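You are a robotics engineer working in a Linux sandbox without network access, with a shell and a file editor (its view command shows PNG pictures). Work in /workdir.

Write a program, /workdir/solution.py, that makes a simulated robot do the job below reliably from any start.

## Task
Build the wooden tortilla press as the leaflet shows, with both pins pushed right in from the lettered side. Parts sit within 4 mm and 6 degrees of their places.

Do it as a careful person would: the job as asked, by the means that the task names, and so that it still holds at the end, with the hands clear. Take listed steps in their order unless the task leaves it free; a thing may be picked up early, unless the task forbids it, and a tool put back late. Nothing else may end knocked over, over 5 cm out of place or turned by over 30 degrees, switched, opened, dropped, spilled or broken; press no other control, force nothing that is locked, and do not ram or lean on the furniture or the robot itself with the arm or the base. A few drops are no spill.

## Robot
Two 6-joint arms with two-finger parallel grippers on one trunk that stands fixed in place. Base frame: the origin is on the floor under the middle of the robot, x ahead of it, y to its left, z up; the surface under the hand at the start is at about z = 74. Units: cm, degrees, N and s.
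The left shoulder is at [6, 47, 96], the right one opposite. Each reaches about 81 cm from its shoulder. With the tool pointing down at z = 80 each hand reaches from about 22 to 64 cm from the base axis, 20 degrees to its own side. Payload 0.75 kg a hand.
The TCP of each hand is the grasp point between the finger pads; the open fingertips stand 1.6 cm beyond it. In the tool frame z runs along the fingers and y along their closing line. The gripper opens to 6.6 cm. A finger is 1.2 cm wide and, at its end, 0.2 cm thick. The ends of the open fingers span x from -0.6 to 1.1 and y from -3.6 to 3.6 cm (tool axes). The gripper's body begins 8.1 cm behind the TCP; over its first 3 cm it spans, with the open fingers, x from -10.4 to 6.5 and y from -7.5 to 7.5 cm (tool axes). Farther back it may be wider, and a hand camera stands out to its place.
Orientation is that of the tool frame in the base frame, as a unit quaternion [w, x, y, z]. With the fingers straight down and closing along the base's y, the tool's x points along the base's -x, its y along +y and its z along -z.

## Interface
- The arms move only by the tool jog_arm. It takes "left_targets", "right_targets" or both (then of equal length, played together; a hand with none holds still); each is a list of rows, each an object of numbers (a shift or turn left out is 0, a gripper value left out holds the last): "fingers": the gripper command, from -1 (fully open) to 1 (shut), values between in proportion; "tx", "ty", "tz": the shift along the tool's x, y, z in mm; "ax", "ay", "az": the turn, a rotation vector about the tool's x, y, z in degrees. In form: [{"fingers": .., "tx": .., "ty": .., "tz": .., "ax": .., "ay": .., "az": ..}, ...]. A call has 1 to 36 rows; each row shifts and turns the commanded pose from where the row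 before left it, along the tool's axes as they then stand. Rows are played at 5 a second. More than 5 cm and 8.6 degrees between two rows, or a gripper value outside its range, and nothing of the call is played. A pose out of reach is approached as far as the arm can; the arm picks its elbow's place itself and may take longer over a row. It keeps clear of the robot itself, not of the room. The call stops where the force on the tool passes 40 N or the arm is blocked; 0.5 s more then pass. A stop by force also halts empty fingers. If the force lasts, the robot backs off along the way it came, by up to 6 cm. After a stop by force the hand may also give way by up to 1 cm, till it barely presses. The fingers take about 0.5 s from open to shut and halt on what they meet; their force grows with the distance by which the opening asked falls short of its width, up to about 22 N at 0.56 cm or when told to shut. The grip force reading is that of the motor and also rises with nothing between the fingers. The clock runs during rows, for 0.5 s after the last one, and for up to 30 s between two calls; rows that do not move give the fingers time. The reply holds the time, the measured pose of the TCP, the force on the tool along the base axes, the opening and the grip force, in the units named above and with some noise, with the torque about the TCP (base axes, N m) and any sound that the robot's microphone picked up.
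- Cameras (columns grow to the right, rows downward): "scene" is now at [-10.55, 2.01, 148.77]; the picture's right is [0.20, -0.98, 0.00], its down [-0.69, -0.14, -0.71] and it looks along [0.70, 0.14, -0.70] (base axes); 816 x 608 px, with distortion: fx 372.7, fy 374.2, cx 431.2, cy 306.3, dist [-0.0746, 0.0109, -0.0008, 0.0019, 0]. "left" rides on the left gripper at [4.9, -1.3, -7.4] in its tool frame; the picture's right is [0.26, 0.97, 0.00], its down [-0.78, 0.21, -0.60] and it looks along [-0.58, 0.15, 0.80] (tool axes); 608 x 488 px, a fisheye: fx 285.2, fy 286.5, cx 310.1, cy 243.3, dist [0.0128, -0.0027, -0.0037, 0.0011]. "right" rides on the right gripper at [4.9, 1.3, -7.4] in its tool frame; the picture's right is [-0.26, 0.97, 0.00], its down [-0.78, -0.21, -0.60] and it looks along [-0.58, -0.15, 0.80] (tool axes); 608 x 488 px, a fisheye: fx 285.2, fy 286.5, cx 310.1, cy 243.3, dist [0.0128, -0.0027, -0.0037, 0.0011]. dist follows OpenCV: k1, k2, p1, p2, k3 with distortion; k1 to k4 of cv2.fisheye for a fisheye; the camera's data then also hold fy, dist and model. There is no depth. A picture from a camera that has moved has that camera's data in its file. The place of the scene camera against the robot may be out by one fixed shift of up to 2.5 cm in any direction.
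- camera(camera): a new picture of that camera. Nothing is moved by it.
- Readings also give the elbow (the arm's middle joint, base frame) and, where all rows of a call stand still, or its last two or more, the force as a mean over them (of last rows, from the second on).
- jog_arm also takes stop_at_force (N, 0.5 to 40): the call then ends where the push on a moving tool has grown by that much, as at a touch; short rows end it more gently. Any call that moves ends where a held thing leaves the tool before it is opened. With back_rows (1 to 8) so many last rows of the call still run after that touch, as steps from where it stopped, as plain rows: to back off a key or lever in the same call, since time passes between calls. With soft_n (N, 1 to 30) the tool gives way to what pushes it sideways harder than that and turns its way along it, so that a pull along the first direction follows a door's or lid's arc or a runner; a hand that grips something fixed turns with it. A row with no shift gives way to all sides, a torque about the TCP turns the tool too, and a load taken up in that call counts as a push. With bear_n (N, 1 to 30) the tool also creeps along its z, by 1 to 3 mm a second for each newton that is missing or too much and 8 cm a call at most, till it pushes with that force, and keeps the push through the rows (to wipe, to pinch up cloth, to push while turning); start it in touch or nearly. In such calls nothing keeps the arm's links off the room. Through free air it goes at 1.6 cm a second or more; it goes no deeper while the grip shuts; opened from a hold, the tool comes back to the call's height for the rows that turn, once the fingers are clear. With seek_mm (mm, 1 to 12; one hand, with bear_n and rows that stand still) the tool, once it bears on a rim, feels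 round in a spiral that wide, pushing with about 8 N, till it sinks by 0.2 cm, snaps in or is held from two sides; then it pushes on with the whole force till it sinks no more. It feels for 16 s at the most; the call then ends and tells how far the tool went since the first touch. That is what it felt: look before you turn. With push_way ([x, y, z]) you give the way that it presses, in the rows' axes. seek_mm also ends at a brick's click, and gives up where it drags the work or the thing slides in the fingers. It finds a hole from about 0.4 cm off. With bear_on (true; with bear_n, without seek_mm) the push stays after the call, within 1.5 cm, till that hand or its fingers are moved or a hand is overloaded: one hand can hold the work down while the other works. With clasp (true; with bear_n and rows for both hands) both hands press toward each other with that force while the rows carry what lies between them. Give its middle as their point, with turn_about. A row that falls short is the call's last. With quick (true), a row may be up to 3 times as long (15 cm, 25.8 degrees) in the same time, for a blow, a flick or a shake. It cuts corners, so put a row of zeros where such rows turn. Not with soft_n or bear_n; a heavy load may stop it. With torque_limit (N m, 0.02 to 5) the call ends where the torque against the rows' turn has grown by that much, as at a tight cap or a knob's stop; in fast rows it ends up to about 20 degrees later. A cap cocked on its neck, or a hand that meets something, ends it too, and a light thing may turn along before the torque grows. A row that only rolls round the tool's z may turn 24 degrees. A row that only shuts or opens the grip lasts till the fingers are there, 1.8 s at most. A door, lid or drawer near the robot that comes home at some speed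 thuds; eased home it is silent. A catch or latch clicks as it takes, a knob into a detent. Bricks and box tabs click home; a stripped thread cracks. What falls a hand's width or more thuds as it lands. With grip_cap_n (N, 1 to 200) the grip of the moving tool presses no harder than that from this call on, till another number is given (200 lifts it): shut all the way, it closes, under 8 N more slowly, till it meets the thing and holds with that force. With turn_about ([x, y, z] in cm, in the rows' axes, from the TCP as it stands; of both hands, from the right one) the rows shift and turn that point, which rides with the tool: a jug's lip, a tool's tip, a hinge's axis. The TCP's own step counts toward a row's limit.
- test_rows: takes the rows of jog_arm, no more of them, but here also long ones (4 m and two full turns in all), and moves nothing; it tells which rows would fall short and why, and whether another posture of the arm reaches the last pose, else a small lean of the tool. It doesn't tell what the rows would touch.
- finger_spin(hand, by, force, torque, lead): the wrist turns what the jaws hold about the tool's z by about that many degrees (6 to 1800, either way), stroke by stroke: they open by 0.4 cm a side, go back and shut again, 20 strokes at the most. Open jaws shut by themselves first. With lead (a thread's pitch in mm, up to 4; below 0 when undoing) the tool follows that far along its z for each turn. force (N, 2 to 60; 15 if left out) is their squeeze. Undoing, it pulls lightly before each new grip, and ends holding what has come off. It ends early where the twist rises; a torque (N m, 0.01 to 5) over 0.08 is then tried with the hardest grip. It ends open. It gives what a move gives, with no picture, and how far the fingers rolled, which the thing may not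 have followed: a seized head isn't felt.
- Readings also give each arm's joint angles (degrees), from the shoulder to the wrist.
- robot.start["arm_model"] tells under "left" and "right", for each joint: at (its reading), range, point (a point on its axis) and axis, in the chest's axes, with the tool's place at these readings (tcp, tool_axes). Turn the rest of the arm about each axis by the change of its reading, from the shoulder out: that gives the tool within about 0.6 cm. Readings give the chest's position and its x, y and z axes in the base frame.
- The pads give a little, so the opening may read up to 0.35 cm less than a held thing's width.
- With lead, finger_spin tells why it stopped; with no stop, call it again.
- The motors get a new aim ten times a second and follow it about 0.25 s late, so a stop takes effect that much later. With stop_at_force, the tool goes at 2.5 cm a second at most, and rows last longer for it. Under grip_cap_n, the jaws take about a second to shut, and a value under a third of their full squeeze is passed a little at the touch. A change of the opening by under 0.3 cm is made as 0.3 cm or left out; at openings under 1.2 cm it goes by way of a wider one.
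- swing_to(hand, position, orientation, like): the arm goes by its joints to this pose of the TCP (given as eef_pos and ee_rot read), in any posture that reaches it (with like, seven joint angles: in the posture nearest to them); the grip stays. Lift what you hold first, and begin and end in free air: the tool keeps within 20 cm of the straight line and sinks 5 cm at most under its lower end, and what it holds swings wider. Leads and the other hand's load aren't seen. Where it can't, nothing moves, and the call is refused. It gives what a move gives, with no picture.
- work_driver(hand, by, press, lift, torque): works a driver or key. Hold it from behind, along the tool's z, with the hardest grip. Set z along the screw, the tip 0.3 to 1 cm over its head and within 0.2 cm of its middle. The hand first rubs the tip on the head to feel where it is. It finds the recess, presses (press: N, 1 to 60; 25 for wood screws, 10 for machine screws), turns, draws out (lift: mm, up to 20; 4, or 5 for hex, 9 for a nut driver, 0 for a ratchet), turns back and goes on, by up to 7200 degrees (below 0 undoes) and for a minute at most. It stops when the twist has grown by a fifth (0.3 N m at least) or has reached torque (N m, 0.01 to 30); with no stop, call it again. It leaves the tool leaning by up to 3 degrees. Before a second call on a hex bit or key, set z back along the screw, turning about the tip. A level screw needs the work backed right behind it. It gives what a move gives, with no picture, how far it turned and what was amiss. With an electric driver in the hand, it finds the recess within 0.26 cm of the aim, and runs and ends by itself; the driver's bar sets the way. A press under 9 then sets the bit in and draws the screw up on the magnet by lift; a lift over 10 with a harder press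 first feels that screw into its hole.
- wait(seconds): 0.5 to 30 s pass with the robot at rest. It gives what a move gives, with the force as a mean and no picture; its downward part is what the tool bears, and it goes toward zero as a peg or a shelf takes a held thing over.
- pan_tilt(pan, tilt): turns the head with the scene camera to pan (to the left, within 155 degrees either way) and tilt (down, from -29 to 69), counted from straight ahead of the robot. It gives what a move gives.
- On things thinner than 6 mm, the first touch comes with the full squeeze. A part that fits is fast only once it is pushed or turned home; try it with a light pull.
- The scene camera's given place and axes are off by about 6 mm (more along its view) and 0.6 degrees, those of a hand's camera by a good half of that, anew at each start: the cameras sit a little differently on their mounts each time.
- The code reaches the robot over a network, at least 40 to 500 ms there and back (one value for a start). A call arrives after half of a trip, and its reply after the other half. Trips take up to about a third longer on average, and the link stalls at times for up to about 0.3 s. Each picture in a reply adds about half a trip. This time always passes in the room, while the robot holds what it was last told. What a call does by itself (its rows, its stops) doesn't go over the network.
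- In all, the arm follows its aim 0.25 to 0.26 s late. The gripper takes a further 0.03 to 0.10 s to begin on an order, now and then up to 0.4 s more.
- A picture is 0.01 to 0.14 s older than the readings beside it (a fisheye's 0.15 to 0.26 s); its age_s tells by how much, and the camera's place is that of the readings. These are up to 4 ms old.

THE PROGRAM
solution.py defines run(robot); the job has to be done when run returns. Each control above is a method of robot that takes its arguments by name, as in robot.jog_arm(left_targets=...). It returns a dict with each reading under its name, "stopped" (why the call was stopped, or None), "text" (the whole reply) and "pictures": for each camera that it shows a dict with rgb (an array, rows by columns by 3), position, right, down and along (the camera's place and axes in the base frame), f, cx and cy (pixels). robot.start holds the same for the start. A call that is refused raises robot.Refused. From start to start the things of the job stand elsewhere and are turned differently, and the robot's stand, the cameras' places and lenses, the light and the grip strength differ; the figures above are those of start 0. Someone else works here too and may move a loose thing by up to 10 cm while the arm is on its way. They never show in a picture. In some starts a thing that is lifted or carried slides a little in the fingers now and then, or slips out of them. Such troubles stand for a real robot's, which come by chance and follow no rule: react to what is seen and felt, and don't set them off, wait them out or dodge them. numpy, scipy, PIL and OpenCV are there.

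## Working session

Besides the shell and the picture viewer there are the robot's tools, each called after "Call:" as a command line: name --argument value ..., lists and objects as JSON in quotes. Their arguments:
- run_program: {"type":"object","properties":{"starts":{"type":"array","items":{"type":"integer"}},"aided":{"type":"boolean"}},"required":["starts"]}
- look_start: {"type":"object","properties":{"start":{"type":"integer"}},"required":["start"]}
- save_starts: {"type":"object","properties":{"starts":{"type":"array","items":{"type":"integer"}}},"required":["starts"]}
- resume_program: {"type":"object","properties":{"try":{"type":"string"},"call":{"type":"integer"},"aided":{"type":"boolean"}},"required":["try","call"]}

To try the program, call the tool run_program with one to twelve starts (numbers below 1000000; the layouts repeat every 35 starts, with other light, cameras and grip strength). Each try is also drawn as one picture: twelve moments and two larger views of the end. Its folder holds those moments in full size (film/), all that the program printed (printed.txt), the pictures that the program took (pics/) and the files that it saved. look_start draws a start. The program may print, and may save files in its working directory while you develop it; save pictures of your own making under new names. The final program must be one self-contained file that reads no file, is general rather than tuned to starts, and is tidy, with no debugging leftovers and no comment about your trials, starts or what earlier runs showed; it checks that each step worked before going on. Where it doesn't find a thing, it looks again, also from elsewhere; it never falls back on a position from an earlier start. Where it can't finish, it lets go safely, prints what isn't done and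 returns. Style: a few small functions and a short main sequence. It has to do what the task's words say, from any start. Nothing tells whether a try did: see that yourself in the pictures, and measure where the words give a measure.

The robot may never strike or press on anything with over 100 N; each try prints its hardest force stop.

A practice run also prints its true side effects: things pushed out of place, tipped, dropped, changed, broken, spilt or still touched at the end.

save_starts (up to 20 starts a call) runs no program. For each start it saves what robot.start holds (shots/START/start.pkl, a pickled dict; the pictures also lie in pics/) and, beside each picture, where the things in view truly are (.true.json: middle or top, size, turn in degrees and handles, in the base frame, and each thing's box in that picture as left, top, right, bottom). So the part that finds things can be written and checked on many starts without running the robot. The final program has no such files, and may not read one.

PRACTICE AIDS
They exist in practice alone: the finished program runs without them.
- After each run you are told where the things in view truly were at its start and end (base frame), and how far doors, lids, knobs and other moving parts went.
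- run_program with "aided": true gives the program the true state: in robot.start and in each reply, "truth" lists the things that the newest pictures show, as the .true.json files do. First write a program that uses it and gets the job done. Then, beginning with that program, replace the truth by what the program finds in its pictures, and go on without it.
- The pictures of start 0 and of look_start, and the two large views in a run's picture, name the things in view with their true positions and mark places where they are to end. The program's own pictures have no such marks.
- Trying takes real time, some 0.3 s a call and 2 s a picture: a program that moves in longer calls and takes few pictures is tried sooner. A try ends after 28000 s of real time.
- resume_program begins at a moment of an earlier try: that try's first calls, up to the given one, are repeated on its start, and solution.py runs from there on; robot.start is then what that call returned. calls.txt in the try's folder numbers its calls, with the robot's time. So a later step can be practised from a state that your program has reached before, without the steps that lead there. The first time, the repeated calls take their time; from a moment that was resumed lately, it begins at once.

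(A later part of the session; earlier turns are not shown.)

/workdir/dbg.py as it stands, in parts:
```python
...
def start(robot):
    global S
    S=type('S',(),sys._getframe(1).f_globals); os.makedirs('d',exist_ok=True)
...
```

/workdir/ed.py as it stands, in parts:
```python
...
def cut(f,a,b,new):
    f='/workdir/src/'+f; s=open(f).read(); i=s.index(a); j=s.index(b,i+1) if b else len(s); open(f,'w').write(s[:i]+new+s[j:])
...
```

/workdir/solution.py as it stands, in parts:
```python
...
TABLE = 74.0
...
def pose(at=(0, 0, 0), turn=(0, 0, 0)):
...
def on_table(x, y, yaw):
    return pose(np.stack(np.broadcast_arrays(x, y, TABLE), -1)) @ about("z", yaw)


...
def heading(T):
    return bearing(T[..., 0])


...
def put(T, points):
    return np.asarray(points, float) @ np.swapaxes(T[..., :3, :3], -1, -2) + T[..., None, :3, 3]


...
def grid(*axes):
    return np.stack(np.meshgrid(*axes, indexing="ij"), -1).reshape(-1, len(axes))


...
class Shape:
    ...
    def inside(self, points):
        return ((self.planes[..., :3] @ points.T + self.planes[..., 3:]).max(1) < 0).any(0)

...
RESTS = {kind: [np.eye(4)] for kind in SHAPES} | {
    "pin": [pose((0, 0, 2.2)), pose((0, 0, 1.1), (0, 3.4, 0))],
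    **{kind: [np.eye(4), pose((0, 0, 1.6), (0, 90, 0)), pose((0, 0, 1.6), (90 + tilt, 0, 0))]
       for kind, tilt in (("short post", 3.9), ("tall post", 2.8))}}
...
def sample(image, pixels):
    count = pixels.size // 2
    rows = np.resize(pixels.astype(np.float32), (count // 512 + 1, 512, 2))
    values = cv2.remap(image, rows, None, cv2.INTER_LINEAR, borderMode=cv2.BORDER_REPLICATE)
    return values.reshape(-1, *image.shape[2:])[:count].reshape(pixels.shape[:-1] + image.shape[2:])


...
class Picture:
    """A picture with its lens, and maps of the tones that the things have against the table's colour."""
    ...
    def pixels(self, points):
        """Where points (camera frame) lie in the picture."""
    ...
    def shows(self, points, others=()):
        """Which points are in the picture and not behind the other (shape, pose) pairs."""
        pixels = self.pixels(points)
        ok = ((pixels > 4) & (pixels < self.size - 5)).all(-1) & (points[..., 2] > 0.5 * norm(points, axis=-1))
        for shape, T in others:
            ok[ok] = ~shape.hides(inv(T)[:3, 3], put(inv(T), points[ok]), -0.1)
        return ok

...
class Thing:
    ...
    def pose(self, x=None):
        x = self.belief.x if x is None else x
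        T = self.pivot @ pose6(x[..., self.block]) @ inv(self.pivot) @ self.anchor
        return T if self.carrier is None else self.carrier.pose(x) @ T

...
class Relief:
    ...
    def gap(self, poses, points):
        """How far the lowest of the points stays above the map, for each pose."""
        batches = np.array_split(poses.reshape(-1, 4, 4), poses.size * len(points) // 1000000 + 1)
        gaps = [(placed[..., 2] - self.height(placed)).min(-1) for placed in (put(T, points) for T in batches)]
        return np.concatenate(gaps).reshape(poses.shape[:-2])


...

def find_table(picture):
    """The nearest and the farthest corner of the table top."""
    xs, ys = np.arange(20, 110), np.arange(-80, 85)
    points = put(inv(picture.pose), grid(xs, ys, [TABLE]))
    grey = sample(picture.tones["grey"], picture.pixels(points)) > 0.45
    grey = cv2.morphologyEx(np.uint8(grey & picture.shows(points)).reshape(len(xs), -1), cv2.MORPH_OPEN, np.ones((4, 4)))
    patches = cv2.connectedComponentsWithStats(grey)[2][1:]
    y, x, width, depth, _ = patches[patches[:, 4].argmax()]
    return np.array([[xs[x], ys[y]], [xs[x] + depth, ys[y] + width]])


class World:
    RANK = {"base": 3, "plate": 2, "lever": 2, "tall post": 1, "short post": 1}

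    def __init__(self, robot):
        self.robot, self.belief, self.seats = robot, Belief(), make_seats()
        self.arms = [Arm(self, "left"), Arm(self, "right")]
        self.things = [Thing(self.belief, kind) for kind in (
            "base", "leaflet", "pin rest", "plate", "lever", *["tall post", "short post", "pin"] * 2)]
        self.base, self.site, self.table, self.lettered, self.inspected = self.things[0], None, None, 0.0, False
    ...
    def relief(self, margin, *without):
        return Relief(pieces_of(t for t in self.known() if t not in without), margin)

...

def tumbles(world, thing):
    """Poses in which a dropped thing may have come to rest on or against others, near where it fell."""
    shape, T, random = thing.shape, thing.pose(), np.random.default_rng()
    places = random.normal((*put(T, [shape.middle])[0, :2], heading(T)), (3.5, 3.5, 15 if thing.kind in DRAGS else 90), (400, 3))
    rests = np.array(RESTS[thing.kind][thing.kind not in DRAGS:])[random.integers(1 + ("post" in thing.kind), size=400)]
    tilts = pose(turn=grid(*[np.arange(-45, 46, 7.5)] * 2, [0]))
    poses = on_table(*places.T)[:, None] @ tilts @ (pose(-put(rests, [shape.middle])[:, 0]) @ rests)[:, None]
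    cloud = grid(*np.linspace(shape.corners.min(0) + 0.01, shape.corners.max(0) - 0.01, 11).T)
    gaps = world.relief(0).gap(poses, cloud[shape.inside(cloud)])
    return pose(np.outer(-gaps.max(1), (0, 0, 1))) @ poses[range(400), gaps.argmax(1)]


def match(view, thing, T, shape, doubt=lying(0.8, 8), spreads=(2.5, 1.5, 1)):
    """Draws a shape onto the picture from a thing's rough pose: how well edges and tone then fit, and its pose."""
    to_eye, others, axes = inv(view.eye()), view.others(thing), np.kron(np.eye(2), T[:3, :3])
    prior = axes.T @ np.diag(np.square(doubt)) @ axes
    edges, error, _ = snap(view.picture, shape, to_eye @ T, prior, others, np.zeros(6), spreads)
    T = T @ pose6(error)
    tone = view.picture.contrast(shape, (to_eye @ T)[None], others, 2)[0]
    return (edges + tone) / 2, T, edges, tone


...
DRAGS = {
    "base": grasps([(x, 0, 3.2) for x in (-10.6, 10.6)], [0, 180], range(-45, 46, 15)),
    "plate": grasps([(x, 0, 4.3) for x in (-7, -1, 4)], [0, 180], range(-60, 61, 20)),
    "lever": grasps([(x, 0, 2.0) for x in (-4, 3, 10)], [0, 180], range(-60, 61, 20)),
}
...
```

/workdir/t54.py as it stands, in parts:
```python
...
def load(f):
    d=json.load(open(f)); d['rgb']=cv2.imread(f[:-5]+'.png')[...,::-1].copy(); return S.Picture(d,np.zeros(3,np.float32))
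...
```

```bash
cd /workdir && cat src/g_job.py | head -330
```

```text
# ---------------------------------------------------------------- looking

def check(view, thing, enough=0.7):
    """Measures a thing on the table, searching wider if need be; it counts as lost if it isn't near its place."""
    world, doubts = view.world, [lying(0.1, 0.4), lying(1, 4), lying(1, 40)][:2 + ("post" in thing.kind)]
    doubts += [ANYHOW] * thing.dropped
    thing.lost = not view.measure(thing, *doubts, enough=enough) or mistaken(view, thing, thing.pose())
    if thing is world.base and not thing.lost:
        world.lettered = np.clip(world.lettered + lettering(view), -1.5, 1.5)


def see(view, thing, enough=0.7):
    if thing.carrier:
        return see_press([view])
    check(view, thing, enough)
    if thing.lost:
        raise Trouble(f"the {thing.kind} is not where it was")


def see_held(view, arm):
    """Measures the load in the hand; False if it should show well but doesn't."""
    doubts = (0.04, 0.02, 0.04, 0.2, 0.5, 0.2), (0.5, 0.1, 0.5, 2, 8, 2)
    in_view = view.edges_seen(arm.load).mean() > 0.4
    return view.measure(arm.load, *doubts[:1 + in_view], enough=0.62) or not in_view


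def see_press(views):
    """Measures the base and the parts in it, beginning with what shows best; gives those that it saw."""
    base, seen = views[0].world.base, []
    shifts, slide = (lying(0.07, 0.3), lying(1, 4), lying(3, 12)), (0, 1.5, 0, 0, 0, 0)
    sights = [(view.edges_seen(t).sum(), view, t) for view in views for t in (base, *view.world.seated())]
    sights.sort(key=lambda sight: -sight[0])
    for edges, view, thing in sights:
        doubts = () if seen else shifts[:3 if edges > 80 else 1]
        if edges > 25 and (view.measure(thing, *doubts, enough=0.65, moved=base)
                           or thing.kind == "pin" and view.measure(thing, slide, enough=0.75)):
            seen.append(thing)
    if not seen and sights[0][0] > 80:
        base.lost = True
        raise Trouble("the base is not where it was")
    return seen


def go_and_see(arm, points, azimuth, busy=()):
    """Takes the camera to where it sees these points, if there is such a place."""
    T = vantage(arm, points, azimuth, busy)
    dbg.log("vantage", arm.name, T if T is None else six(T @ DOWN))  #D
    if T is not None:
        arm.grip(OPEN)
        arm.travel(T)
    return T is not None


def views_round(world, points, azimuths):
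    """Views of some points on the base, from each hand in turn."""
    for arm in world.arms:
        arm.other().park()
        for azimuth in azimuths:
            if go_and_see(arm, put(world.base.pose(), points), azimuth * arm.side):
                yield arm.look()


def views_of_table(world):
    """Views from the head, then from the hands."""
    yield world.look(0)
    for arm, azimuth in itertools.product(world.arms, (180, 90)):
        for y in 10, 35:
            if go_and_see(arm, grid([32, 52], arm.side * (y + np.array([-10, 10])), [TABLE + 9]), arm.side * azimuth):
                yield arm.look()
        arm.park()
    yield from map(world.look, (25, -25))


def take_stock(view, enough):
    """Checks the things on the table that are in view, and searches for those that are lost."""
    world = view.world
    for thing in world.known():
        if thing.carrier is None and thing.kind != "leaflet" and view.edges_seen(thing).mean() > 0.45:
            check(view, thing, 0.65)
    for thing in world.things:
        if thing.lost:
            for other in world.known():
                view.picture.blank(other.shape, inv(view.eye()) @ other.pose())
            find(view, thing, enough)


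def survey(world):
    """Makes sure where all things are."""
    for enough in 0.74, 0.6:
        for view in views_of_table(world):
            take_stock(view, enough)
            if not any(thing.lost for thing in world.things):
                return
    raise Trouble("can't find: " + ", ".join(thing.kind for thing in world.things if thing.lost))


def seek_stray(world, seat):
    """Searches the table for a part that keeps failing to show in its seat; if it is there, the seat is empty."""
    stray, seat.part.misses = Thing(world.belief, seat.kind), 0
    stray.drop(seat.part.pose())
    world.things.append(stray)
    try:
        survey(world)
    finally:
        world.things.remove(stray if stray.lost else seat.part)
        seat.part = seat.part if stray.lost else None


def get_bearings(world):
    """Each hand looks at the base from three sides, which tells the errors of its arm and the lettered side."""
    for view in views_round(world, grid([-11, 0, 11], [-8.7, 8.7], [1.5, 3]), (180, 130, 70)):
        see(view, world.base)
        for thing in world.known():
            if thing.kind not in ("base", "leaflet") and view.edges_seen(thing).mean() > 0.7:
                check(view, thing)
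    world.site = world.base.pose()


def inspect(world):
    """Measures anew how all the parts sit in the press."""
    for part in world.seated():
        part.loosen(PLAY[part.kind])
    for view in views_round(world, grid([-12, 12], [-6.7, 4.5], [4, 9]), (170, 100)):
        see_press([view])
    world.inspected = True
    dbg.inspected(world)  #D


# ---------------------------------------------------------------- handling

def take_hold(arm, thing, grasp):
    width, planned = width_in(grasp, thing.kind), thing.pose()
    arm.other().park()
    arm.grip(OPEN)
    arm.travel(raised(planned @ grasp, 6))
    see(arm.look(), thing)
    change = six(inv(planned) @ thing.pose())
    if norm(change[:3]) > 1.5 or norm(change[3:]) > 12:
        raise Trouble(f"the {thing.kind} lies otherwise than it seemed")
    arm.slide(raised(thing.pose() @ grasp, 3.5))
    see(arm.look(), thing, 0.62)
    arm.grip(width + (1.4 if thing.kind == "base" else 2))
    arm.reach(raised(thing.pose() @ grasp, 3.2), 0.2)
    arm.reach(thing.pose() @ grasp, 0.15, tries=3)
    arm.grip(0)
    dbg.log("gripped", thing.kind, arm.opening, width)  #D
    if not width - 0.5 < arm.opening < width + 0.3:
        raise Trouble(f"the fingers missed the {thing.kind}")


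def pick(arm, thing, grasp):
    take_hold(arm, thing, grasp)
    arm.origin = thing.pose() @ squaring(grasp)
    thing.settle(arm.origin, (0.2, 0.15, 0.2, 1, 2, 1.5), arm, (0, 0, 0))
    arm.bear(thing)
    arm.slide(raised(arm.pose(), 3.5), speed=1.2)
    if not see_held(arm.look(), arm):
        raise Trouble(f"the {thing.kind} is not in the hand as it should be")


def release(arm):
    arm.grip(min(arm.opening + 1.2, OPEN))
    arm.slide(raised(arm.pose(), 4.5), speed=1.2)


def let_go(arm, T, doubt, carrier=None):
    """Stops bearing and pushing, opens and withdraws; the thing is expected to stay at T."""
    arm.load.settle(T, doubt, carrier)
    arm.bear(None)
    arm.slide(arm.pose(), free=False)
    release(arm)


def carry_to(arm, T):
    """The tool pose that puts the held thing at T."""
    return T @ inv(arm.load.pose()) @ arm.pose()


def set_down(arm, spot):
    thing = arm.load
    arm.travel(carry_to(arm, raised(spot, 2.5)))
    see_held(arm.look(), arm)
    arm.reach(carry_to(arm, raised(spot, 1)), 0.2)
    arm.slide(carry_to(arm, raised(spot, -0.2)), speed=0.4, free=False)
    let_go(arm, spot, lying(0.3, 2))
    check(arm.look(), thing)


def hop(world, thing, keep_out=(), limit=np.inf):
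    """Lifts a small part to a better spot, if there is one that costs less than the limit."""
    cost, arm, grasp, spot = plan_hop(world, thing, keep_out)
    if cost < limit:
        dbg.log("hop", thing.kind, arm.name, cost, limit, thing.pose()[:2, 3], spot[:2, 3], six(grasp @ DOWN))  #D
        pick(arm, thing, grasp)
        set_down(arm, spot)
    elif limit == np.inf:
        raise Trouble(f"the {thing.kind} can't be moved to a better place")
    return cost < limit


def haul(arm, thing, grasp, poses):
    """Slides a thing that the hand holds through these poses; False if it doesn't follow."""
    arm.slide(*raised(poses @ grasp, 0.15), free=False)
    thing.settle(flat(arm.pose() @ inv(grasp)), lying(0.4, 4), pivot=(*arm.pose()[:2, 3], TABLE))
    see(arm.look(), thing, 0.6)
    slip = six(inv(thing.pose() @ grasp) @ arm.pose())
    dbg.log("  slip", slip, six(inv(poses[-1]) @ thing.pose()))  #D
    return norm(slip[:3]) < 1.5 and norm(slip[3:]) < 12


def drag(arm, thing, grasp, route):
    """Slides a thing along a route, a stretch at a time, and at last by as much as it lags behind."""
    take_hold(arm, thing, grasp)
    steps = six(inv(route[:-1]) @ route[1:])
    route = np.vstack([route[1:-1] @ pose6((steps[1:] - steps[:-1]) / 4), route[-1:]])
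    if all(haul(arm, thing, grasp, route[start:start + 4]) for start in range(0, len(route), 4)):
        haul(arm, thing, grasp, route[-1:] @ inv(thing.pose()) @ route[-1])
    arm.slide(thing.pose() @ grasp, free=False)
    release(arm)
    thing.settle(flat(thing.pose()), lying(0.5, 2))
    see(arm.look(), thing)
    dbg.log("  dragged", six(inv(route[-1]) @ thing.pose()))  #D


def shove(thing, arm, first, last, rise=0.0):
    """Pushes a thing with shut fingers, in short rising taps so that it can right itself in between."""
    reference = thing.carrier or thing
    before = reference.pose()
    arm.other().park()
    arm.grip(OPEN)
    arm.travel(raised(first, 5))
    see(arm.look(), thing)
    arm.grip(0)
    first, last = reference.pose() @ inv(before) @ np.array([first, last])
    arm.reach(raised(first, 2), 0.2)
    arm.reach(first, 0.15, tries=2, free=False)
    taps, back = between(first, last), pose(0.7 * unit((first - last)[:3, 3]) - (0, 0, rise))
    for start, end in zip([first, *back @ taps], taps):
        arm.slide(start, end, speed=0.5, free=False)
        dbg.tapped(arm, end, thing)  #D
    arm.slide(back @ last, raised(back @ last, 5), free=False)
    arm.grip(OPEN)


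def rake(world, thing):
    """Pulls the plate or the lever nearer, if it can't be gripped where it lies."""
    plan = thing.kind in DRAGS and plan_rake(world, thing)
    if not plan:
        raise Trouble(f"the {thing.kind} is out of reach")
    arm, first, last = plan
    dbg.log("rake", thing.kind)  #D
    shove(thing, arm, first, last)
    thing.settle(pose(0.4 * (last - first)[:3, 3]) @ thing.pose(), lying(2, 15))
    see(arm.look(), thing)


def make_room(world, room, *without):
    """Moves one of the lighter parts that stand in these clouds of points; False if none does."""
    for thing in sorted(world.loose(), key=lambda t: world.RANK[t.kind]):
        top = TABLE + thing.shape.top + 1.5
        low = [points[points[:, 2] < top] for points in room if points[:, 2].min() < top]
        movable = thing not in without and thing not in world.obstacles(without[0])
        if movable and covers(thing.pose(), footprint(thing), low, 1.25):
            return (relocate if thing.slides() else hop)(world, thing, low)
    return False


def relocate(world, thing, keep_out=()):
    """Makes one move toward the spot that suits a big part best; False if no drag helps."""
    plan = plan_drag(world, thing, keep_out)
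    if not plan:
        return False
    arm, grasp, route = plan
    if not make_room(world, [*put(route, thing.shape.corners), *put(route @ grasp, hand_points(5))], thing):
        dbg.log("drag", thing.kind, arm.name, six(grasp @ DOWN), *[np.r_[T[:2, 3], heading(T)] for T in route[[0, -1]]], len(route))  #D
        drag(arm, thing, grasp, route)
    return True


def withdraw(world):
    """Puts back what a hand still holds and parks both hands, the idle one first."""
    for arm in sorted(world.arms, key=lambda a: (a.load is not None, a.time)):
        if arm.holds():
            spot = plan_hop(world, arm.load)[3] if "post" in arm.load.kind or arm.load.dropped else None
            set_down(arm, arm.origin if spot is None else spot)
        if arm.load:
            arm.load.drop(arm.load.pose())
            arm.bear(None)
        if arm.shut:
            release(arm)
        arm.park()


# ---------------------------------------------------------------- putting a part in

class Insertion:
    """A held part on its way into its seat. Distances count from home along the way out."""
    NOSES = {"plate": [HOLES["plate"], (8, 0, 0)], "lever": [HOLES["lever"]], "pin": [(9.3, 0, 0)]}
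    NUDGES = np.array([(0, 0, 0), (0.2, 0, 0), (-0.2, 0, 0), (0, 0, 0.2), (0, 0, -0.2), (0.35, 0, 0), (-0.35, 0, 0)])
    RISES = np.outer([0, -1.5, 1.5, -3, -1.5, 3, 0], (0, 0, 1))
    STAYS_FROM = {"short post": 1.9, "tall post": 1.9, "plate": 0.8, "lever": 0.8, "pin": 6.7}

    def __init__(self, arm, seat, tool, grasp):
        self.arm, self.seat, self.base = arm, seat, arm.world.base
        self.planned, self.home, self.goal = tool, tool, tool @ inv(grasp) @ squaring(grasp)
        self.noses, self.nudge = np.array(self.NOSES.get(seat.kind, [(0, 0, 0.8)])), np.zeros(3)
        self.lift, self.watched = 0.05 * ("post" in seat.kind), False

    def target(self, distance):
        """Where the part should be at this distance, in line with the holes that it meets as they stand."""
        offset = sum(seat.offset(HOLES[seat.kind]) for seat in self.seat.meets[:2]) * np.array([0.5, 0.5, 0])
        return self.base.pose() @ pose(distance * self.seat.out + offset + (0, 0, self.lift)) @ self.goal

    def miss(self):
        """How far the part still is from home, and how far its nose is beside its way."""
        off = (put(self.arm.load.pose(), self.noses) - put(self.target(0), self.noses)) @ self.base.pose()[:3, :3]
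        return (off @ self.seat.out).max(), norm(np.cross(off[0], self.seat.out))

    def needed(self):
        """The tool's pose on the base that puts the part home, as the part is held now."""
        return inv(self.base.pose()) @ carry_to(self.arm, self.target(0))

    def shift(self, distance, aside=0.0):
        return pose(distance * self.seat.out + self.nudge + (0, aside, 0))

    def call_watcher(self):
        """Brings the other hand's camera to where it sees the part meet the posts."""
        arm, gate = self.arm, self.seat.gates[0]
```

```bash
cd /workdir && cat src/g_job.py | tail -n +331; cat build.py; cat dbg.py
```

```text
        busy = [carry_to(arm, self.target(distance)) for distance in (0, gate / 2, gate + 3)]
        posts = [seat.part for seat in self.seat.meets if "post" in seat.kind]
        tops = [put(post.pose(), grid([-1.7, 1.7], [-1.2, 1.2], [post.shape.top - 1])) for post in posts]
        noses = put(self.target(gate), self.noses[0] + grid(*[[-2.1, 2.1]] * 3))
        azimuth = heading(self.base.pose()) + (-50 if arm.side > 0 else 210)
        self.watched = go_and_see(arm.other(), np.vstack([*tops, noses]), azimuth, [*busy, raised(busy[0], 4.5)])

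    def views(self):
        return [arm.look() for arm in (self.arm, self.arm.other())[:1 + self.watched]]

    def look(self):
        """Measures the press and the part. The hand sees a pin end-on, so the watcher judges that one."""
        views, pin = self.views(), self.seat.kind == "pin"
        see_press(views)
        if not any(see_held(view, self.arm) for view in (views[::-1] if pin else views[:1])):
            raise Trouble(f"the {self.seat.kind} is not in the hand as it should be")
        if self.watched and not pin:
            views[1].measure(self.arm.load, enough=0.62)
        dbg.state(self)  #D

    def line_up(self, distance, free):
        """Brings the part in line with its way; from then on the hand keeps to that line."""
        for attempt in range(5):
            ahead, beside = self.miss()
            if norm(six(inv(self.planned) @ self.needed())[3:]) > 15:
                raise Trouble(f"the {self.seat.kind} has turned in the fingers")
            if beside < 0.07 + 0.02 * attempt and distance - 0.2 < ahead < distance + 0.6:
                break
            nose = put(inv(self.arm.pose()) @ self.arm.load.pose(), self.noses)[0]
            T = carry_to(self.arm, self.target(np.clip(ahead, distance, distance + 0.2)))
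            self.arm.reach(T, 0.09, nose, 4, free)
            self.look()
        self.home = self.needed()

    def move(self, *shifts):
        """Takes the hand through these shifts from home, and tells how far out the part then is."""
        self.arm.slide(*(self.base.pose() @ shift @ self.home for shift in shifts), speed=0.5, free=False)
        for seat in self.seat.meets:
            seat.part.jog()
        self.look()
        return self.miss()[0]

    def push(self, distance):
        """Moves the part on to this distance in short steps; where it catches, backs off and gives False."""
        ahead = self.miss()[0]
        steps = np.linspace(ahead, distance, int(abs(ahead - distance) / 1.7) + 2)
        if all(self.move(self.shift(a), self.shift(b)) < b + 0.45 for a, b in zip(steps, steps[1:])):
            return True
        dbg.log("  CAUGHT", self.seat.name, distance)  #D
        self.move(self.shift(self.miss()[0] + 0.7))
        self.home = pose((self.needed() - self.home)[:3, 3] * abs(self.seat.out)) @ self.home
        return False

    def edge_in(self, gate, side):
        """Leads one edge of the canted part into a narrow gap, presses it to that side and straightens it."""
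        edge = pose(put(self.goal, self.noses)[0] - 1.5 * self.seat.out + (0, 1.8 * side, 0))
        cant = edge @ pose(turn=13 * np.cross(self.seat.out, (0, side, 0))) @ inv(edge)
        steps = [self.shift(gate + d, side * aside) @ cant for d, aside in ((0.4, -0.3), (-0.45, -0.3), (-0.45, 0.2))]
        dbg.log("  edge in", side)  #D
        self.move(*steps, self.shift(gate - 0.55, 0.2 * side))

    def pass_gate(self, gate):
        """Moves the part into an opening, in another way each time that it catches."""
        first, narrow = gate == self.seat.gates[0], self.seat.kind != "pin" and gate < 5
        for attempt, self.nudge in enumerate(self.lift * self.RISES if narrow else self.NUDGES):
            if first or self.seat.kind == "plate":
                self.line_up(gate + 0.4, first)
            if narrow and attempt % 3:
                self.edge_in(gate, (-1) ** attempt)
            if self.push(gate - 1):
                return
        raise Trouble(f"{self.seat.name} does not go in")

    def push_home(self):
        """Goes the rest of the way; a post ends at the outer wall of its slot, which leaves most room between."""
        for self.nudge in self.lift * self.RISES[[0, 3, 2]]:
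            if self.push(0.8):
                break
        else:
            raise Trouble(f"{self.seat.name} sticks")
        for beyond in 0.1, 0.25, 0.4, 0.6:
            if self.move(self.shift(-beyond)) < 0.12:
                break
        if self.lift:
            self.move(self.shift(-beyond, 0.05 * self.seat.at[1, 3]))

    def leave(self):
        """Lets go of the part in its seat, and sees how it sits."""
        seat, part, self.lift = self.seat, self.arm.load, 0
        ahead = 0 if seat.kind in DRAGS else max(self.miss()[0], 0)
        seat.part, seat.pushes_left = part, 8 if seat.kind == "pin" else 4
        let_go(self.arm, self.target(ahead), np.multiply(PLAY[part.kind], 1 + min(ahead, 3)), self.base)
        for other in seat.meets:
            other.part.jog()
        see_press(self.views())
        dbg.seated(self.arm.world, seat, self.goal)  #D

    def run(self):
        """Goes through all openings, or backs out. A pin is left half way, since it jams easily while it is held."""
        arm, seat = self.arm, self.seat
        arm.travel(carry_to(arm, self.target(seat.gates[0] + 1.6)))
        if seat.meets:
            self.call_watcher()
        self.look()
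        try:
            for gate in seat.gates:
                self.pass_gate(gate)
            if seat.kind != "pin":
                self.push_home()
        except Trouble as trouble:
            ahead, held = self.miss()[0], arm.holds()
            if ahead > (self.STAYS_FROM[seat.kind] if held else seat.gates[-1] - 0.3):
                if held:
                    arm.slide(self.base.pose() @ self.shift(seat.gates[0] + 1.5) @ self.home, speed=0.7, free=False)
                raise
            print(trouble)
            dbg.log("TROUBLE", trouble)  #D
        self.leave()


def assemble(world, seat):
    """Makes one move toward filling a seat: brings its part within reach, clears the way, or puts the part in."""
    base = world.base.pose()
    for part in [] if world.seated() else world.loose("short post") + world.loose("tall post") + world.loose("pin"):
        if hemmed_in(world, part) and hop(world, part, world.work_room(7), 9):
            return
    room = [put(base, seat.run_in())]
    thing = min(world.loose(seat.kind), key=lambda t: (
        not ways_to_lift(world, t), readiness(world, t, t.pose()[None])[0] - 2 * covers(t.pose(), footprint(t), room, 1.25)))
    cost, arm, grasp, tool = choose(world, thing, seat)
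    if relocate(world, thing) if thing.slides() else cost > 1.5 and hop(world, thing, room, cost - 0.7):
        return
    if not np.isfinite(cost):
        return rake(world, thing)
    room.append(np.vstack([put(base @ shift @ tool, hand_points(5)) for shift in (np.eye(4), seat.outside)]))
    if not make_room(world, room, world.base, thing):
        dbg.log("choose", seat.name, cost, arm.name, thing.pose()[:3, 3], six(grasp @ DOWN), six(tool @ DOWN))  #D
        pick(arm, thing, grasp)
        Insertion(arm, seat, tool, grasp).run()


def poke(world, seat):
    """Pushes a part that isn't yet in its place, and sees how far it went. A pin's drooping head is lifted along."""
    if seat.pushes_left == 0:
        raise Trouble(f"{seat.name} does not go home")
    seat.pushes_left -= 1
    plan, before, after = plan_poke(world, seat), seat.offset(POKES[seat.kind]), after_poke(seat)
    dbg.log("poke", seat.name, seat.offset(seat.part.shape.middle), plan and (plan[0].name, six(plan[1] @ DOWN)[3:]))  #D
    if not plan:
        return
    world.inspected = False
    shove(seat.part, *plan, rise=0.085 * norm(before) * (seat.kind == "pin"))
    for other in seat.meets:
        other.part.jog()
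    seat.expect(0.35 * before + 0.65 * after, 0.35 * abs(before - after))
    if seat.part not in see_press([plan[0].look()]):
        seat.expect(before, 0.55 * abs(before - after))
        inspect(world)
    dbg.seated(world, seat, seat.at)  #D


def place_base(world):
    """Makes one move toward the best site for the empty base; False once it is there with its lettered side known."""
    if world.lettered < 0:
        world.base.anchor, world.lettered = world.base.anchor @ about("z", 180), -world.lettered
    if relocate(world, world.base):
        return True
    if world.lettered < 0.45:
        world.site = None
        raise Trouble("can't tell the lettered side")
    return False


def next_step(world):
    """Does what comes next; False if nothing is left to do."""
    survey(world)
    fallen = [thing for thing in world.loose() if thing.fallen()]
    doubted = [seat for seat in world.seats if seat.part and seat.part.misses > 40]
    seat = next((seat for seat in world.seats if seat.part is None or seat.wants_push()), None)
    if world.site is None:
        get_bearings(world)
    elif doubted:
        seek_stray(world, doubted[0])
    elif fallen:
        hop(world, fallen[0])
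    elif seat and (world.seated() or not place_base(world)):
        world.site = world.base.pose()
        (poke if seat.part else assemble)(world, seat)
    elif not seat and not world.inspected:
        inspect(world)
    else:
        return seat is not None
    return True


def run(robot):
    dbg.start(robot)  #D
    world = dbg.restore(robot) or World(robot)  #D
    #F world = World(robot)
    troubles = []
    for steps_left in range(80, -1, -1):
        try:
            withdraw(world)
            dbg.checkpoint(world)  #D
            hopeless = steps_left < 3 or len(troubles) > 15 or any(troubles.count(t) > 4 for t in troubles)
            if hopeless or not next_step(world):
                break
        except (Trouble, robot.Refused) as trouble:
            print(trouble)
            dbg.log("TROUBLE", trouble)  #D
            troubles.append(str(trouble))
    left = [seat.name for seat in world.seats if seat.part is None or seat.fault() > 1]
    print("Not done: " + ", ".join(left) if left else "The press is built.")
    dbg.finish(world)  #D
import glob,re,sys
s=''.join(open(f).read() for f in sorted(glob.glob('/workdir/src/[a-z]_*.py')))
if 'final' in sys.argv:
    s=''.join(l for l in s.splitlines(True) if not l.rstrip().endswith('#D'))
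    s=s.replace('#F ','')
    s=re.sub(r'dbg\.truth\((.*?\))\)',r'\1',s)
    assert 'dbg' not in s
else:
    s=s.replace('import cv2\n','import os; os.environ["OMP_NUM_THREADS"]=os.environ["OPENBLAS_NUM_THREADS"]="1"; import sys; sys.path.insert(0,"/workdir"); import dbg\nimport cv2\n',1)
open('/workdir/solution.py','w').write(s); print(len(s.splitlines()),'lines')
import numpy as np,cv2,pickle,os,sys,time
np.set_printoptions(precision=2,suppress=True,linewidth=200)
S=None; N=[0]; T0=time.time(); TRUTH=[]; NOW=[0.]; SAVE=True; REC=[]
def log(*a):
    with open('log.txt','a') as f: print('%6.1f'%NOW[0],*[('%.2f'%x if isinstance(x,(float,np.floating)) else x) for x in a],file=f)
def start(robot):
    global S
    S=type('S',(),sys._getframe(1).f_globals); os.makedirs('d',exist_ok=True)
def truth(r):
    global TRUTH,PREV
    PREV=TRUTH; TRUTH=r.get('truth') or []; return r
PREV=[]
def true_rel(world,things):
    # true middles in the true base's frame, less the believed ones' seats
    al=TRUTH+PREV; b=[t for t in al if 'base' in t['name']]
    if not b: return ''
    B=S.on_table(b[0]['centre'][0],b[0]['centre'][1],b[0]['yaw'])
    if B[:3,0]@world.base.pose()[:3,0]<0: B=B@S.about('z',180)
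    out=[]
    for th in things:
        m=S.put(th.pose(),[th.shape.middle])[0]; c=[t for t in al if th.kind.split()[0] in t['name'] and 'rest' not in t['name']]
        if not c: continue
        t=min(c,key=lambda t:np.linalg.norm(m-t['centre']))
        if np.linalg.norm(m-t['centre'])>2.5: continue
        p=S.put(np.linalg.inv(B),[t['centre']])[0]; q=S.put(np.linalg.inv(world.base.pose()),[m])[0]
        out.append('%s %.2f %.2f %.2f (e %.2f %.2f %.2f) y%.0f t%s'%(th.kind[:2],*p,*(q-p),(t['yaw']-S.heading(B)+45)%90-45,t['tilt']))
    return ' | '.join(out)
def true_pose(t):
    n=t['name']; x,y,z=t['centre']; T=S.on_table(x,y,t['yaw'])
    for k in('base','short','tall','plate','lever','leaflet','pin rest'):
        if k in n:
            T[2,3]=z-t['size'][2]/2
            if k=='plate': T=T@S.pose((1.7,0,0))
            if k=='leaflet': T=T@S.about('z',90)@S.pose((-9.65,0,0))
            return k+' post'*(k in('short','tall')),T
    if n=='wooden pin': T=T@S.about('z',90)@S.pose((-3.65,0,0)); T[2,3]=z; return 'pin',T
    return None,None
def seed(world,r,lying):
    for t in r['truth']:
        k,T=true_pose(t); free=[x for x in world.things if x.kind==k and x.anchor is None]
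        if free: free[0].settle(T,lying(0.5,2))
def flush():
    if REC:
        v=REC.pop(); im=v.im
        if im.shape[1]==2*608: im=np.ascontiguousarray(im[::-1,::-1])
        for i,t in enumerate(v.notes): cv2.putText(im,t,(5,25+25*i),0,0.8,(0,255,255),2)
        cv2.imwrite('d/%03d.jpg'%v.n,im,[1,88])
def view(v):
    flush(); v.n=N[0]; N[0]+=1; v.notes=['%d t=%.0f'%(v.n,NOW[0])]; REC.append(v)
    v.im=cv2.resize((255*(v.picture.data['rgb'][...,::-1]/255.)**0.7).astype(np.uint8),None,fx=2,fy=2,interpolation=cv2.INTER_CUBIC)
def dots(v,shape,T,others,col):
    for p in (v.picture.outline(shape,T,others)[0]+.5)*2-.5: cv2.circle(v.im,(int(p[0]*8),int(p[1]*8)),9,col,-1,cv2.LINE_AA,3)
def fitted(v,thing,T,error,cov,score,enough):
    o=v.others(thing); dots(v,thing.shape,T@S.pose6(error),o,(0,255,0) if score>=enough else (0,0,255))
    if score<enough: dots(v,thing.shape,T,o,(255,128,0))
    v.notes.append('%s %.2f'%(thing.kind,score))
    log('      pic',v.n,thing.kind,score,'n',len(v.picture.outline(thing.shape,T,o)[0]),'e',error,'sd',np.sqrt(np.diag(cov)))
    if SAVE: pickle.dump(dict(data=v.picture.data,table=v.picture.table_colour,kind=thing.kind,T=T,error=error,score=score,prior=sys._getframe(1).f_locals.get('prior'),
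        others=[(next((k for k,s in S.SHAPES.items() if s is sh),None) or sh.corners[0][1]*-2,U) for sh,U in o]),open('d/%03d_%d.pkl'%(v.n,len(v.notes)-1),'wb')) if score<0.8 else None
    flush(); REC.append(v)
def moved(arm,r):
    NOW[0]=r['time']
    if r['stopped']: log('STOPPED',r['stopped'],r[arm.name+'_contact_force'])
    s=[l for l in r['text'].split('\n') if any(w in l for w in('sound','thud','click','heard','microphone'))]
    if s: log('SOUND',s)
    arm.force=np.array(r[arm.name+'_contact_force'])
def finish(world):
    flush()
    for a in world.arms: log(a.name,'offsets',world.belief.x[a.offsets],np.sqrt(np.diag(world.belief.P))[a.offsets],'bias',a.bias.ravel())
    log('real s',time.time()-T0)
def followed(arm,last,free):
    e=arm.q-last
    if abs(e).max()>1.2 or np.linalg.norm(arm.force)>28: log('    lag',arm.name,e,'F',arm.force,'q',np.round(arm.q))
def state(ins):
    B=ins.base.pose(); a,b=ins.miss(); e=S.six(np.linalg.inv(ins.target(0))@ins.arm.load.pose())
    off=(S.put(ins.arm.load.pose(),ins.noses)-S.put(ins.target(0),ins.noses))[0]@B[:3,:3]
    g=[s.offset(S.HOLES[s.kind])[:2] for s in ins.seat.meets[:3]]
    if TRUTH: log('    true',true_rel(ins.arm.world,[ins.arm.load]+[s.part for s in ins.seat.meets[:3]]))
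    log('    at',off,np.round(e[3:],1),'base',np.r_[B[:2,3],S.heading(B)],*g,'F',np.round(ins.arm.force))
def inspected(world):
    log('INSPECT',*['%s %.2f'%(s.name.replace(' ','').replace('post',''),s.fault()) for s in world.seats if s.part])
    if TRUTH: log('    true',true_rel(world,world.seated()))
def seated(world,seat,goal):
    B=np.linalg.inv(world.base.pose()); T=B@seat.part.pose()
    log('SEATED',seat.name,T[:3,3]-goal[:3,3],np.round(S.six(np.linalg.inv(goal)@T)[3:],1),'base',np.r_[world.base.pose()[:2,3],S.heading(world.base.pose())])
    if TRUTH: log('    true',true_rel(world,[seat.part]+[s.part for s in seat.meets[:3]]))
def tapped(arm,end,thing):
    log('    at tap',(arm.pose()-end)[:3,3]@(thing.carrier or thing).pose()[:3,:3],'F',np.round(arm.force))
def checkpoint(world):
    r=world.robot; world.robot=None
    for a in world.arms: a.robot=None
    def plain(o):
        return {k:v for k,v in o.__dict__.items() if k not in('belief','world','shape','carrier','load','part','tools','cost','robot','meets')}
    obj=world.things+world.arms
    st=dict(x=world.belief.x,P=world.belief.P,things=[plain(t) for t in world.things],arms=[plain(a) for a in world.arms],
        carriers=[None if t.carrier is None else obj.index(t.carrier) for t in world.things],parts=[None if s.part is None else obj.index(s.part) for s in world.seats],
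        world={k:v for k,v in world.__dict__.items() if isinstance(v,(np.ndarray,float,int))})
    world.robot=r
    for a in world.arms: a.robot=r
    q=np.round(np.r_[world.arms[0].q,world.arms[1].q],2)
    os.makedirs('/workdir/tmp/ck',exist_ok=True); pickle.dump(st,open('/workdir/tmp/ck/%s_%.1f.pkl'%(os.getcwd().split('start')[-1],NOW[0]),'wb')); log('CHECKPOINT')
def restore(robot):
    import glob
    t=robot.start['time']
    if t<1: return None
    fs=glob.glob('/workdir/tmp/ck/%s_*.pkl'%os.getcwd().split('start')[-1]); f=min(fs,key=lambda f:abs(float(f[:-4].split('_')[-1])-t)); st=pickle.load(open(f,'rb'))
    NOW[0]=t; log('restored',f)
    st0=robot.start; r=robot.wait(seconds=0.5); r['pictures']={c:robot.camera(camera=c)['pictures'][c] for c in('left','right')}
    class Shim:
        start=r
    w=S.World(Shim); w.robot=robot; obj=w.things+w.arms
    for s in w.seats: s.pushes_left=8
    for o,d in zip(obj,st['things']+st['arms']): o.__dict__.update(d)
    if os.path.exists('/workdir/tmp/markdrop'):
        for t in w.things: t.dropped|=t.lost
    for a in w.arms: a.robot=robot; a.read(r)
    for t,c in zip(w.things,st['carriers']): t.carrier=None if c is None else obj[c]
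    for s,p in zip(w.seats,st['parts']): s.part=None if p is None else obj[p]
    w.belief.x,w.belief.P=st['x'],st['P']; w.__dict__.update(st['world'])
    if os.path.exists('/workdir/tmp/reset'):
        w.base.settle(S.flat(w.base.pose()),S.lying(0.3,1))
        for s in w.seats:
            if s.part: s.part.settle(w.base.pose()@s.at,S.PLAY[s.kind],w.base)
    return w
def nearest_truth(kind,T):
    best=None
    for t in TRUTH:
        k,U=true_pose(t)
        if k==kind:
            m=S.SHAPES[k].middle; d=(S.put(T,[m])-S.put(U,[m]))[0]; a=S.heading(T)-S.heading(U); per=180 if k in('base','pin rest') or 'post' in k else 360
            r=np.r_[d,(a+per/2)%per-per/2]
            if best is None or np.linalg.norm(d)<np.linalg.norm(best[:3]): best=r
    return best
def found(view,thing,best):
    best=[b[:2] for b in best]
    if not best: return log('  find',thing.kind,'nothing')
    best=sorted(best,key=lambda b:-b[0]); m=thing.shape.middle; p=lambda T:S.put(T,[m])[0]
    far=[b[0] for b in best if np.linalg.norm(p(b[1])-p(best[0][1]))>3]
    log('  find',thing.kind,best[0][0],'next',far[0] if far else 0.,'at',np.round(p(best[0][1]),1),'up %.1f'%best[0][1][2,2],'yaw %.0f'%S.heading(best[0][1]),'err',nearest_truth(thing.kind,best[0][1]))
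DROPS=None; PENDING=[False]
def drop(arm,rows):
    # practice experiment: opens the fingers part way through a carry; tmp/drop holds "kind fraction" lines or "random"
    global DROPS
    if DROPS is None:
        DROPS={}; txt=open('/workdir/tmp/drop').read().strip() if os.path.exists('/workdir/tmp/drop') else ''
        if txt.startswith('random'):
            r=np.random.default_rng(int(os.getcwd().split('start')[-1])); ks=txt.split(',')[1:]
            DROPS={k:r.uniform(.55,.98) for k in ks}
        elif txt: DROPS={l.rsplit(' ',1)[0]:float(l.split()[-1]) for l in txt.split('\n')}
    fr=sys._getframe(3)
    if arm.load and arm.load.kind in DROPS and fr.f_code.co_name=='travel' and fr.f_back.f_code.co_name=='run':
        f=DROPS.pop(arm.load.kind); n=min(int(len(rows)*f),len(rows)-1); PENDING[0]=True; log('TESTDROP',arm.load.kind,f,n,len(rows))
        return rows[:n]+[dict(rows[n],fingers=-0.9)]+rows[n+1:n+3]
    return rows
def dropped(arm):
    if PENDING[0]:
        PENDING[0]=False; arm.aim,arm.unsure=arm.q-arm.lag(arm.q),True; raise S.Trouble('test drop')
def dump(view,thing):
    w=view.world
    pickle.dump(dict(data=view.picture.data,table=view.picture.table_colour,eye=view.eye(),kind=thing.kind,T=thing.pose(),wtable=w.table,truth=TRUTH,
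        screens=[(next((k for k,s in S.SHAPES.items() if s is sh),None) or sh.corners[0][1]*-2,U) for sh,U in view.screens],
        known=[(t.kind,t.pose()) for t in w.known()]),open('d/find_%03d_%s.pkl'%(view.n,thing.kind[:2]),'wb'))
```

```bash
cd /workdir && ls runs | tail -30; grep -nE "find|TROUBLE|choose|hop|SEATED|INSPECT" runs/025*/log.txt | head -60; cat sl.py; cat ed.py
```

```text
022_start66
022_start67
022_start68
022_start69
022_start70
023_start63
023_start67
023_start70
023_start71
023_start72
023_start73
023_start74
023_start75
023_start76
023_start77
023_start78
023_start79
024_start100
024_start103
024_start104
024_start105
024_start109
024_start114
024_start82
024_start84
024_start85
024_start90
024_start97
024_start98
025_start90
11: 602.1   find plate 0.88 next 0.81 at [53.1 25.8 77.5] up 1.0 yaw 109 err [ 1.52  0.11 -0.75 -0.74]
13: 602.1 hop plate left 0.51 1.56 [51.76 27.14] [51.76 35.14] [-0.32  0.    4.16  0.   20.    0.  ]
17: 620.4 TROUBLE the plate lies otherwise than it seemed
26: 626.5 choose plate 1.12 left [50.49 26.58 75.82] [ -1.1   0.    4.3   0.   -0.  180. ] [ -1.1   0.    7.1   0.   -0.  180. ]
157: 714.7 SEATED plate [ 0.    0.07 -0.  ] [ 0.   0.  -0.2] base [ 41.33   7.76 -77.24]
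165: 728.6 choose pin 1 1.06 right [ 42.89 -20.77  76.2 ] [-0.7  0.   0.7  0.  -0.   0. ] [-9.45 -4.95  7.11 23.51 23.51 87.75]
258: 790.1 SEATED pin 1 [ 0.02 -5.95 -0.38] [-0.2 -0.   1.4] base [ 41.61   7.73 -76.97]
284: 831.8 SEATED pin 1 [-0.04 -2.57 -0.2 ] [0.  0.7 1.2] base [ 41.5    7.85 -76.98]
309: 863.8 SEATED pin 1 [-0.08  0.05 -0.08] [-0.  -0.3  0.1] base [ 41.48   7.88 -76.95]
316: 869.3 choose lever 2.22 right [ 47.84 -35.12  74.  ] [ 2.25  0.    1.8   0.   30.    0.  ] [ 0.7  0.   9.8  0.  30.   0. ]
504: 958.9 SEATED lever [-0.09  0.16  0.  ] [-0. -0. -0.] base [ 41.46   8.21 -76.91]
509: 971.9 choose pin 2 0.50 right [ 42.83 -14.18  76.2 ] [-0.7  0.   0.7  0.  -0.   0. ] [ 9.8  -4.95 10.    0.   -0.   90.  ]
591:1026.5 SEATED pin 2 [ 0.45 -5.9  -0.22] [-0.4 -2.3  1.5] base [ 41.65   7.93 -77.26]
666:1096.3 SEATED pin 2 [-0.06 -2.49 -0.16] [ 0.2  0.1 -0.6] base [ 41.51   7.94 -77.17]
694:1133.0 SEATED pin 2 [-0.01  0.15 -0.06] [-0.  -0.1 -0.5] base [ 41.44   7.9  -77.12]
716:1164.8 SEATED lever [0.03 0.11 0.  ] [-0.   0.   0.9] base [ 41.45   7.89 -77.01]
755:1205.7 INSPECT short1 0.30 short2 0.39 tall1 0.64 tall2 0.27 plate 0.16 pin1 0.36 lever 0.41 pin2 0.34
import sys,re
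# short log: drops good fits and merges reach lines; 'top' keeps only the main events
f=sys.argv[1]; t0=float(sys.argv[2]) if len(sys.argv)>2 else 0; t1=float(sys.argv[3]) if len(sys.argv)>3 else 1e9
out=[]
for l in open(f+'/log.txt'):
    l=l.rstrip(); w=l.split()
    try:
        if not t0<=float(w[0])<=t1: continue
    except: pass
    if len(w)<2 or w[1]=='rival' or w[1]=='mount' or 'offsets' in l or w[1]=='CHECKPOINT': continue
    if 'top' in sys.argv and w[1] in('pic','reach','at','true','vantage','slip','gripped','lag','label','plan','find'): continue
    if w[1]=='pic':
        sc=float(re.search(r' (-?\d+\.\d\d) n ',l).group(1))
        if sc>=0.68 and 'all' not in sys.argv: continue
        l=l.split(' sd ')[0]
    if w[1]=='reach' and out and 'reach' in out[-1]: out[-1]+=' '+w[2]; continue
    l=re.sub(r' +',' ',l).replace('[ ','[')[:190]
    if not out or out[-1].split()[1:]!=l.split()[1:]: out.append(l)
print('\n'.join(out))
def sub(f,a,b):
    f='/workdir/src/'+f; s=open(f).read(); assert s.count(a)==1,(f,s.count(a),a); open(f,'w').write(s.replace(a,b))
def cut(f,a,b,new):
    f='/workdir/src/'+f; s=open(f).read(); i=s.index(a); j=s.index(b,i+1) if b else len(s); open(f,'w').write(s[:i]+new+s[j:])
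A,B,C,D,E,F,G='a_geom.py b_vision.py c_world.py d_arm.py e_survey.py f_plan.py g_job.py'.split()
```

```bash
cd /workdir && python3 - <<'E'
from ed import *
cut(E,'def find_table(picture):','class World:','''def find_table(picture):
    """The nearest and the farthest corner of the part of the table top that matters."""
    xs, ys = np.arange(20, 92), np.arange(-80, 85)
    points = put(inv(picture.pose), grid(xs, ys, [TABLE]))
    grey = (sample(picture.tones["grey"], picture.pixels(points)) > 0.45) & picture.shows(points)
    grey = cv2.morphologyEx(np.uint8(grey).reshape(len(xs), -1), cv2.MORPH_OPEN, np.ones((4, 4)))
    patches = cv2.connectedComponentsWithStats(grey)[2][1:]
    y, x, width, depth, _ = patches[patches[:, 4].argmax()]
    return np.array([[xs[x], ys[y]], [xs[x] + depth, ys[y] + width]])


''')
cut(E,'def tumbles(world, thing):','def match(','''def tumbles(world, thing, count=400):
    """Poses in which a dropped thing may have come to rest on or against others, near where it fell."""
    shape, T, big, random = thing.shape, thing.pose(), thing.kind in DRAGS, np.random.default_rng()
    fall, scatter = (*put(T, [shape.middle])[0, :2], heading(T)), (3.5, 3.5, 15 if big else 90)
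    places, rests = on_table(*random.normal(fall, scatter, (count, 3)).T), RESTS[thing.kind][not big:]
    rests = random.choice([pose(-put(rest, [shape.middle])[0]) @ rest for rest in rests], count)
    poses = places[:, None] @ pose(turn=grid(*[np.arange(-45, 46, 7.5)] * 2, [0])) @ rests[:, None]
    cloud = grid(*np.linspace(shape.corners.min(0) + 0.01, shape.corners.max(0) - 0.01, 11).T)
    gaps = world.relief(0).gap(poses, cloud[shape.inside(cloud)])
    return pose(np.outer(-gaps.max(1), (0, 0, 1))) @ poses[range(count), gaps.argmax(1)]


''')
E
python3 build.py; cat t53.py; python3 - <<'E'
import pickle,glob,numpy as np,sys
sys.path.insert(0,'/workdir')
import solution as S
for f in sorted(glob.glob('/workdir/shots/*/start.pkl'))[:6]:
    st=pickle.load(open(f,'rb')); print(f,S.find_table(S.Picture(st['pictures']['scene'])).ravel())
E
```

```text
1858 lines
# dry run of the whole job: perfect kinematics, vision agrees with the belief
import solution as S, dbg, lib0, numpy as np, os, sys, time, t16
dbg.S=S
class F(t16.Fake):
    Refused=KeyboardInterrupt; width={'left':6.6,'right':6.6}; want=0
    def reply(s):
        r=super().reply(); r.update({h+'_gripper_width':w for h,w in s.width.items()}); return r
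    def jog_arm(s,**k):
        (n,rows),=k.items(); s.calls+=1; s.rows+=3
        for r in rows:
            if 'fingers' in r: s.width[n[:-8]]=max((1-r['fingers'])*3.3,s.want)
        return super().jog_arm(**k)
    def swing_to(s,hand,position,orientation,like): return s.reply()
    def camera(s,camera): s.pics+=1; return dict(truth=None,pictures=s.start['pictures'])
    def pan_tilt(s,**k): pass
n=int(sys.argv[1]); f=F(n); f.calls=f.pics=0; os.chdir('tmp'); open('log.txt','w'); dbg.SAVE=False; dbg.view=lambda v:0; dbg.flush=lambda:0; dbg.checkpoint=lambda w:0
S.Arm.lag=lambda s,q:np.zeros(6)
S.View.measure=lambda *a,**k:True; S.mistaken=lambda *a:False; S.lettering=lambda v:0.3
th=S.take_hold; rel=S.release
def take_hold(arm,thing,grasp): f.want=S.width_in(grasp,thing.kind); th(arm,thing,grasp)
def release(arm): rel(arm); f.want=0
S.take_hold,S.release=take_hold,release
def survey(w):
    if w.table is None:
        w.look(0); dbg.seed(w,dict(truth=f.tr),S.lying); w.things[1].lost and w.things[1].settle(S.on_table(73,0,0),np.zeros(6)); w.table[0,0]=27
    f.pics+=1
S.survey=survey; t=time.time(); S.run(f); print('sim',f.rows/5,'calls',f.calls,'pics',f.pics,'real',time.time()-t)
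/workdir/shots/0/start.pkl [ 26 -39  92  82]
/workdir/shots/1/start.pkl [ 20 -71  92  60]
/workdir/shots/10/start.pkl [ 31 -59  92  65]
/workdir/shots/11/start.pkl [ 30 -58  92  64]
/workdir/shots/12/start.pkl [ 30 -57  92   6]
/workdir/shots/13/start.pkl [ 30 -67  92  54]
```

```bash
cd /workdir && ls runs/024_start90/pics | head -5; cat runs/024_start90/pics/$(ls runs/024_start90/pics | grep json | head -1); python3 - <<'E'
import pickle,glob,numpy as np,sys,json
from PIL import Image
sys.path.insert(0,'/workdir')
import solution as S
for d in sorted(glob.glob('/workdir/runs/02[234]_*')):
    fs=sorted(glob.glob(d+'/pics/*scene.png'))
    if len(fs)<2: print(d,len(fs)); continue
    f=fs[1]; j=json.load(open(f[:-4]+'.json')); j['rgb']=np.array(Image.open(f).convert('RGB'))
    try: print(d[-14:],f[-14:],S.find_table(S.Picture(j)).ravel())
    except Exception as e: print(d,repr(e),list(j)); break
E
```

```text
000_left.json
000_left.png
000_right.json
000_right.png
000_scene.json
{"position": [27.83, 12.47, 109.71], "right": [-0.2526, 0.9675, 0.015], "down": [0.7828, 0.1951, 0.591], "along": [0.5688, 0.1609, -0.8065], "f": 285.2, "cx": 310.1, "cy": 243.3, "fy": 286.5, "dist": [0.0128, -0.0027, -0.0037, 0.0011], "model": "fisheye", "age_s": 0.207}ns/022_start59 /008_scene.png [ 29 -54  92  68]
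ns/022_start60 /007_scene.png [ 31 -61  92  61]
ns/022_start61 /008_scene.png [ 24 -65  92  57]
ns/022_start62 /008_scene.png [ 30 -46  92  75]
ns/022_start63 /008_scene.png [ 26 -42  92  81]
ns/022_start64 /008_scene.png [ 24 -61  92  63]
ns/022_start65 /007_scene.png [ 20 -45  92  75]
ns/022_start66 /008_scene.png [ 28 -52  92  70]
ns/022_start67 /008_scene.png [ 29 -56  92  65]
ns/022_start68 /008_scene.png [ 25 -57  92  63]
ns/022_start69 /007_scene.png [ 26 -42  92  82]
ns/022_start70 /007_scene.png [ 28 -40  92  84]
ns/023_start63 /008_scene.png [ 26 -42  92  81]
ns/023_start67 /008_scene.png [ 29 -56  92  65]
ns/023_start70 /008_scene.png [ 28 -40  92  84]
ns/023_start71 /007_scene.png [ 23 -63  92  61]
ns/023_start72 /008_scene.png [ 25 -64  92  59]
ns/023_start73 /007_scene.png [ 32 -67  92  55]
ns/023_start74 /007_scene.png [ 20 -46  92  75]
ns/023_start75 /008_scene.png [ 25 -50  92  75]
ns/023_start76 /008_scene.png [ 30 -63  92  61]
ns/023_start77 /008_scene.png [ 24 -64  92  59]
ns/023_start78 /008_scene.png [ 30 -56  92  68]
ns/023_start79 /008_scene.png [ 24 -53  92  70]
s/024_start100 /008_scene.png [ 20 -46  92  77]
s/024_start103 /008_scene.png [ 25 -59  92  64]
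s/024_start104 /007_scene.png [ 27 -39  92  84]
s/024_start105 /008_scene.png [ 24 -42  92  80]
s/024_start109 /007_scene.png [ 20 -45  92  77]
s/024_start114 /007_scene.png [ 25 -49  92  73]
ns/024_start82 /008_scene.png [ 31 -60  92  63]
ns/024_start84 /007_scene.png [ 20 -36  92  85]
ns/024_start85 /007_scene.png [ 26 -52  92  70]
ns/024_start90 /008_scene.png [ 23 -50  92  73]
ns/024_start97 /007_scene.png [ 33 -51  92  74]
ns/024_start98 /007_scene.png [ 24 -40  92  81]
```

```bash
cd /workdir && timeout 550 python3 t53.py 0 | tail -3; echo "random,plate,lever,short post,pin" > tmp/drop; cp -r src src_026
```

```text
The press is built.
sim 833.8 calls 371 pics 191 real 52.00841283798218
```

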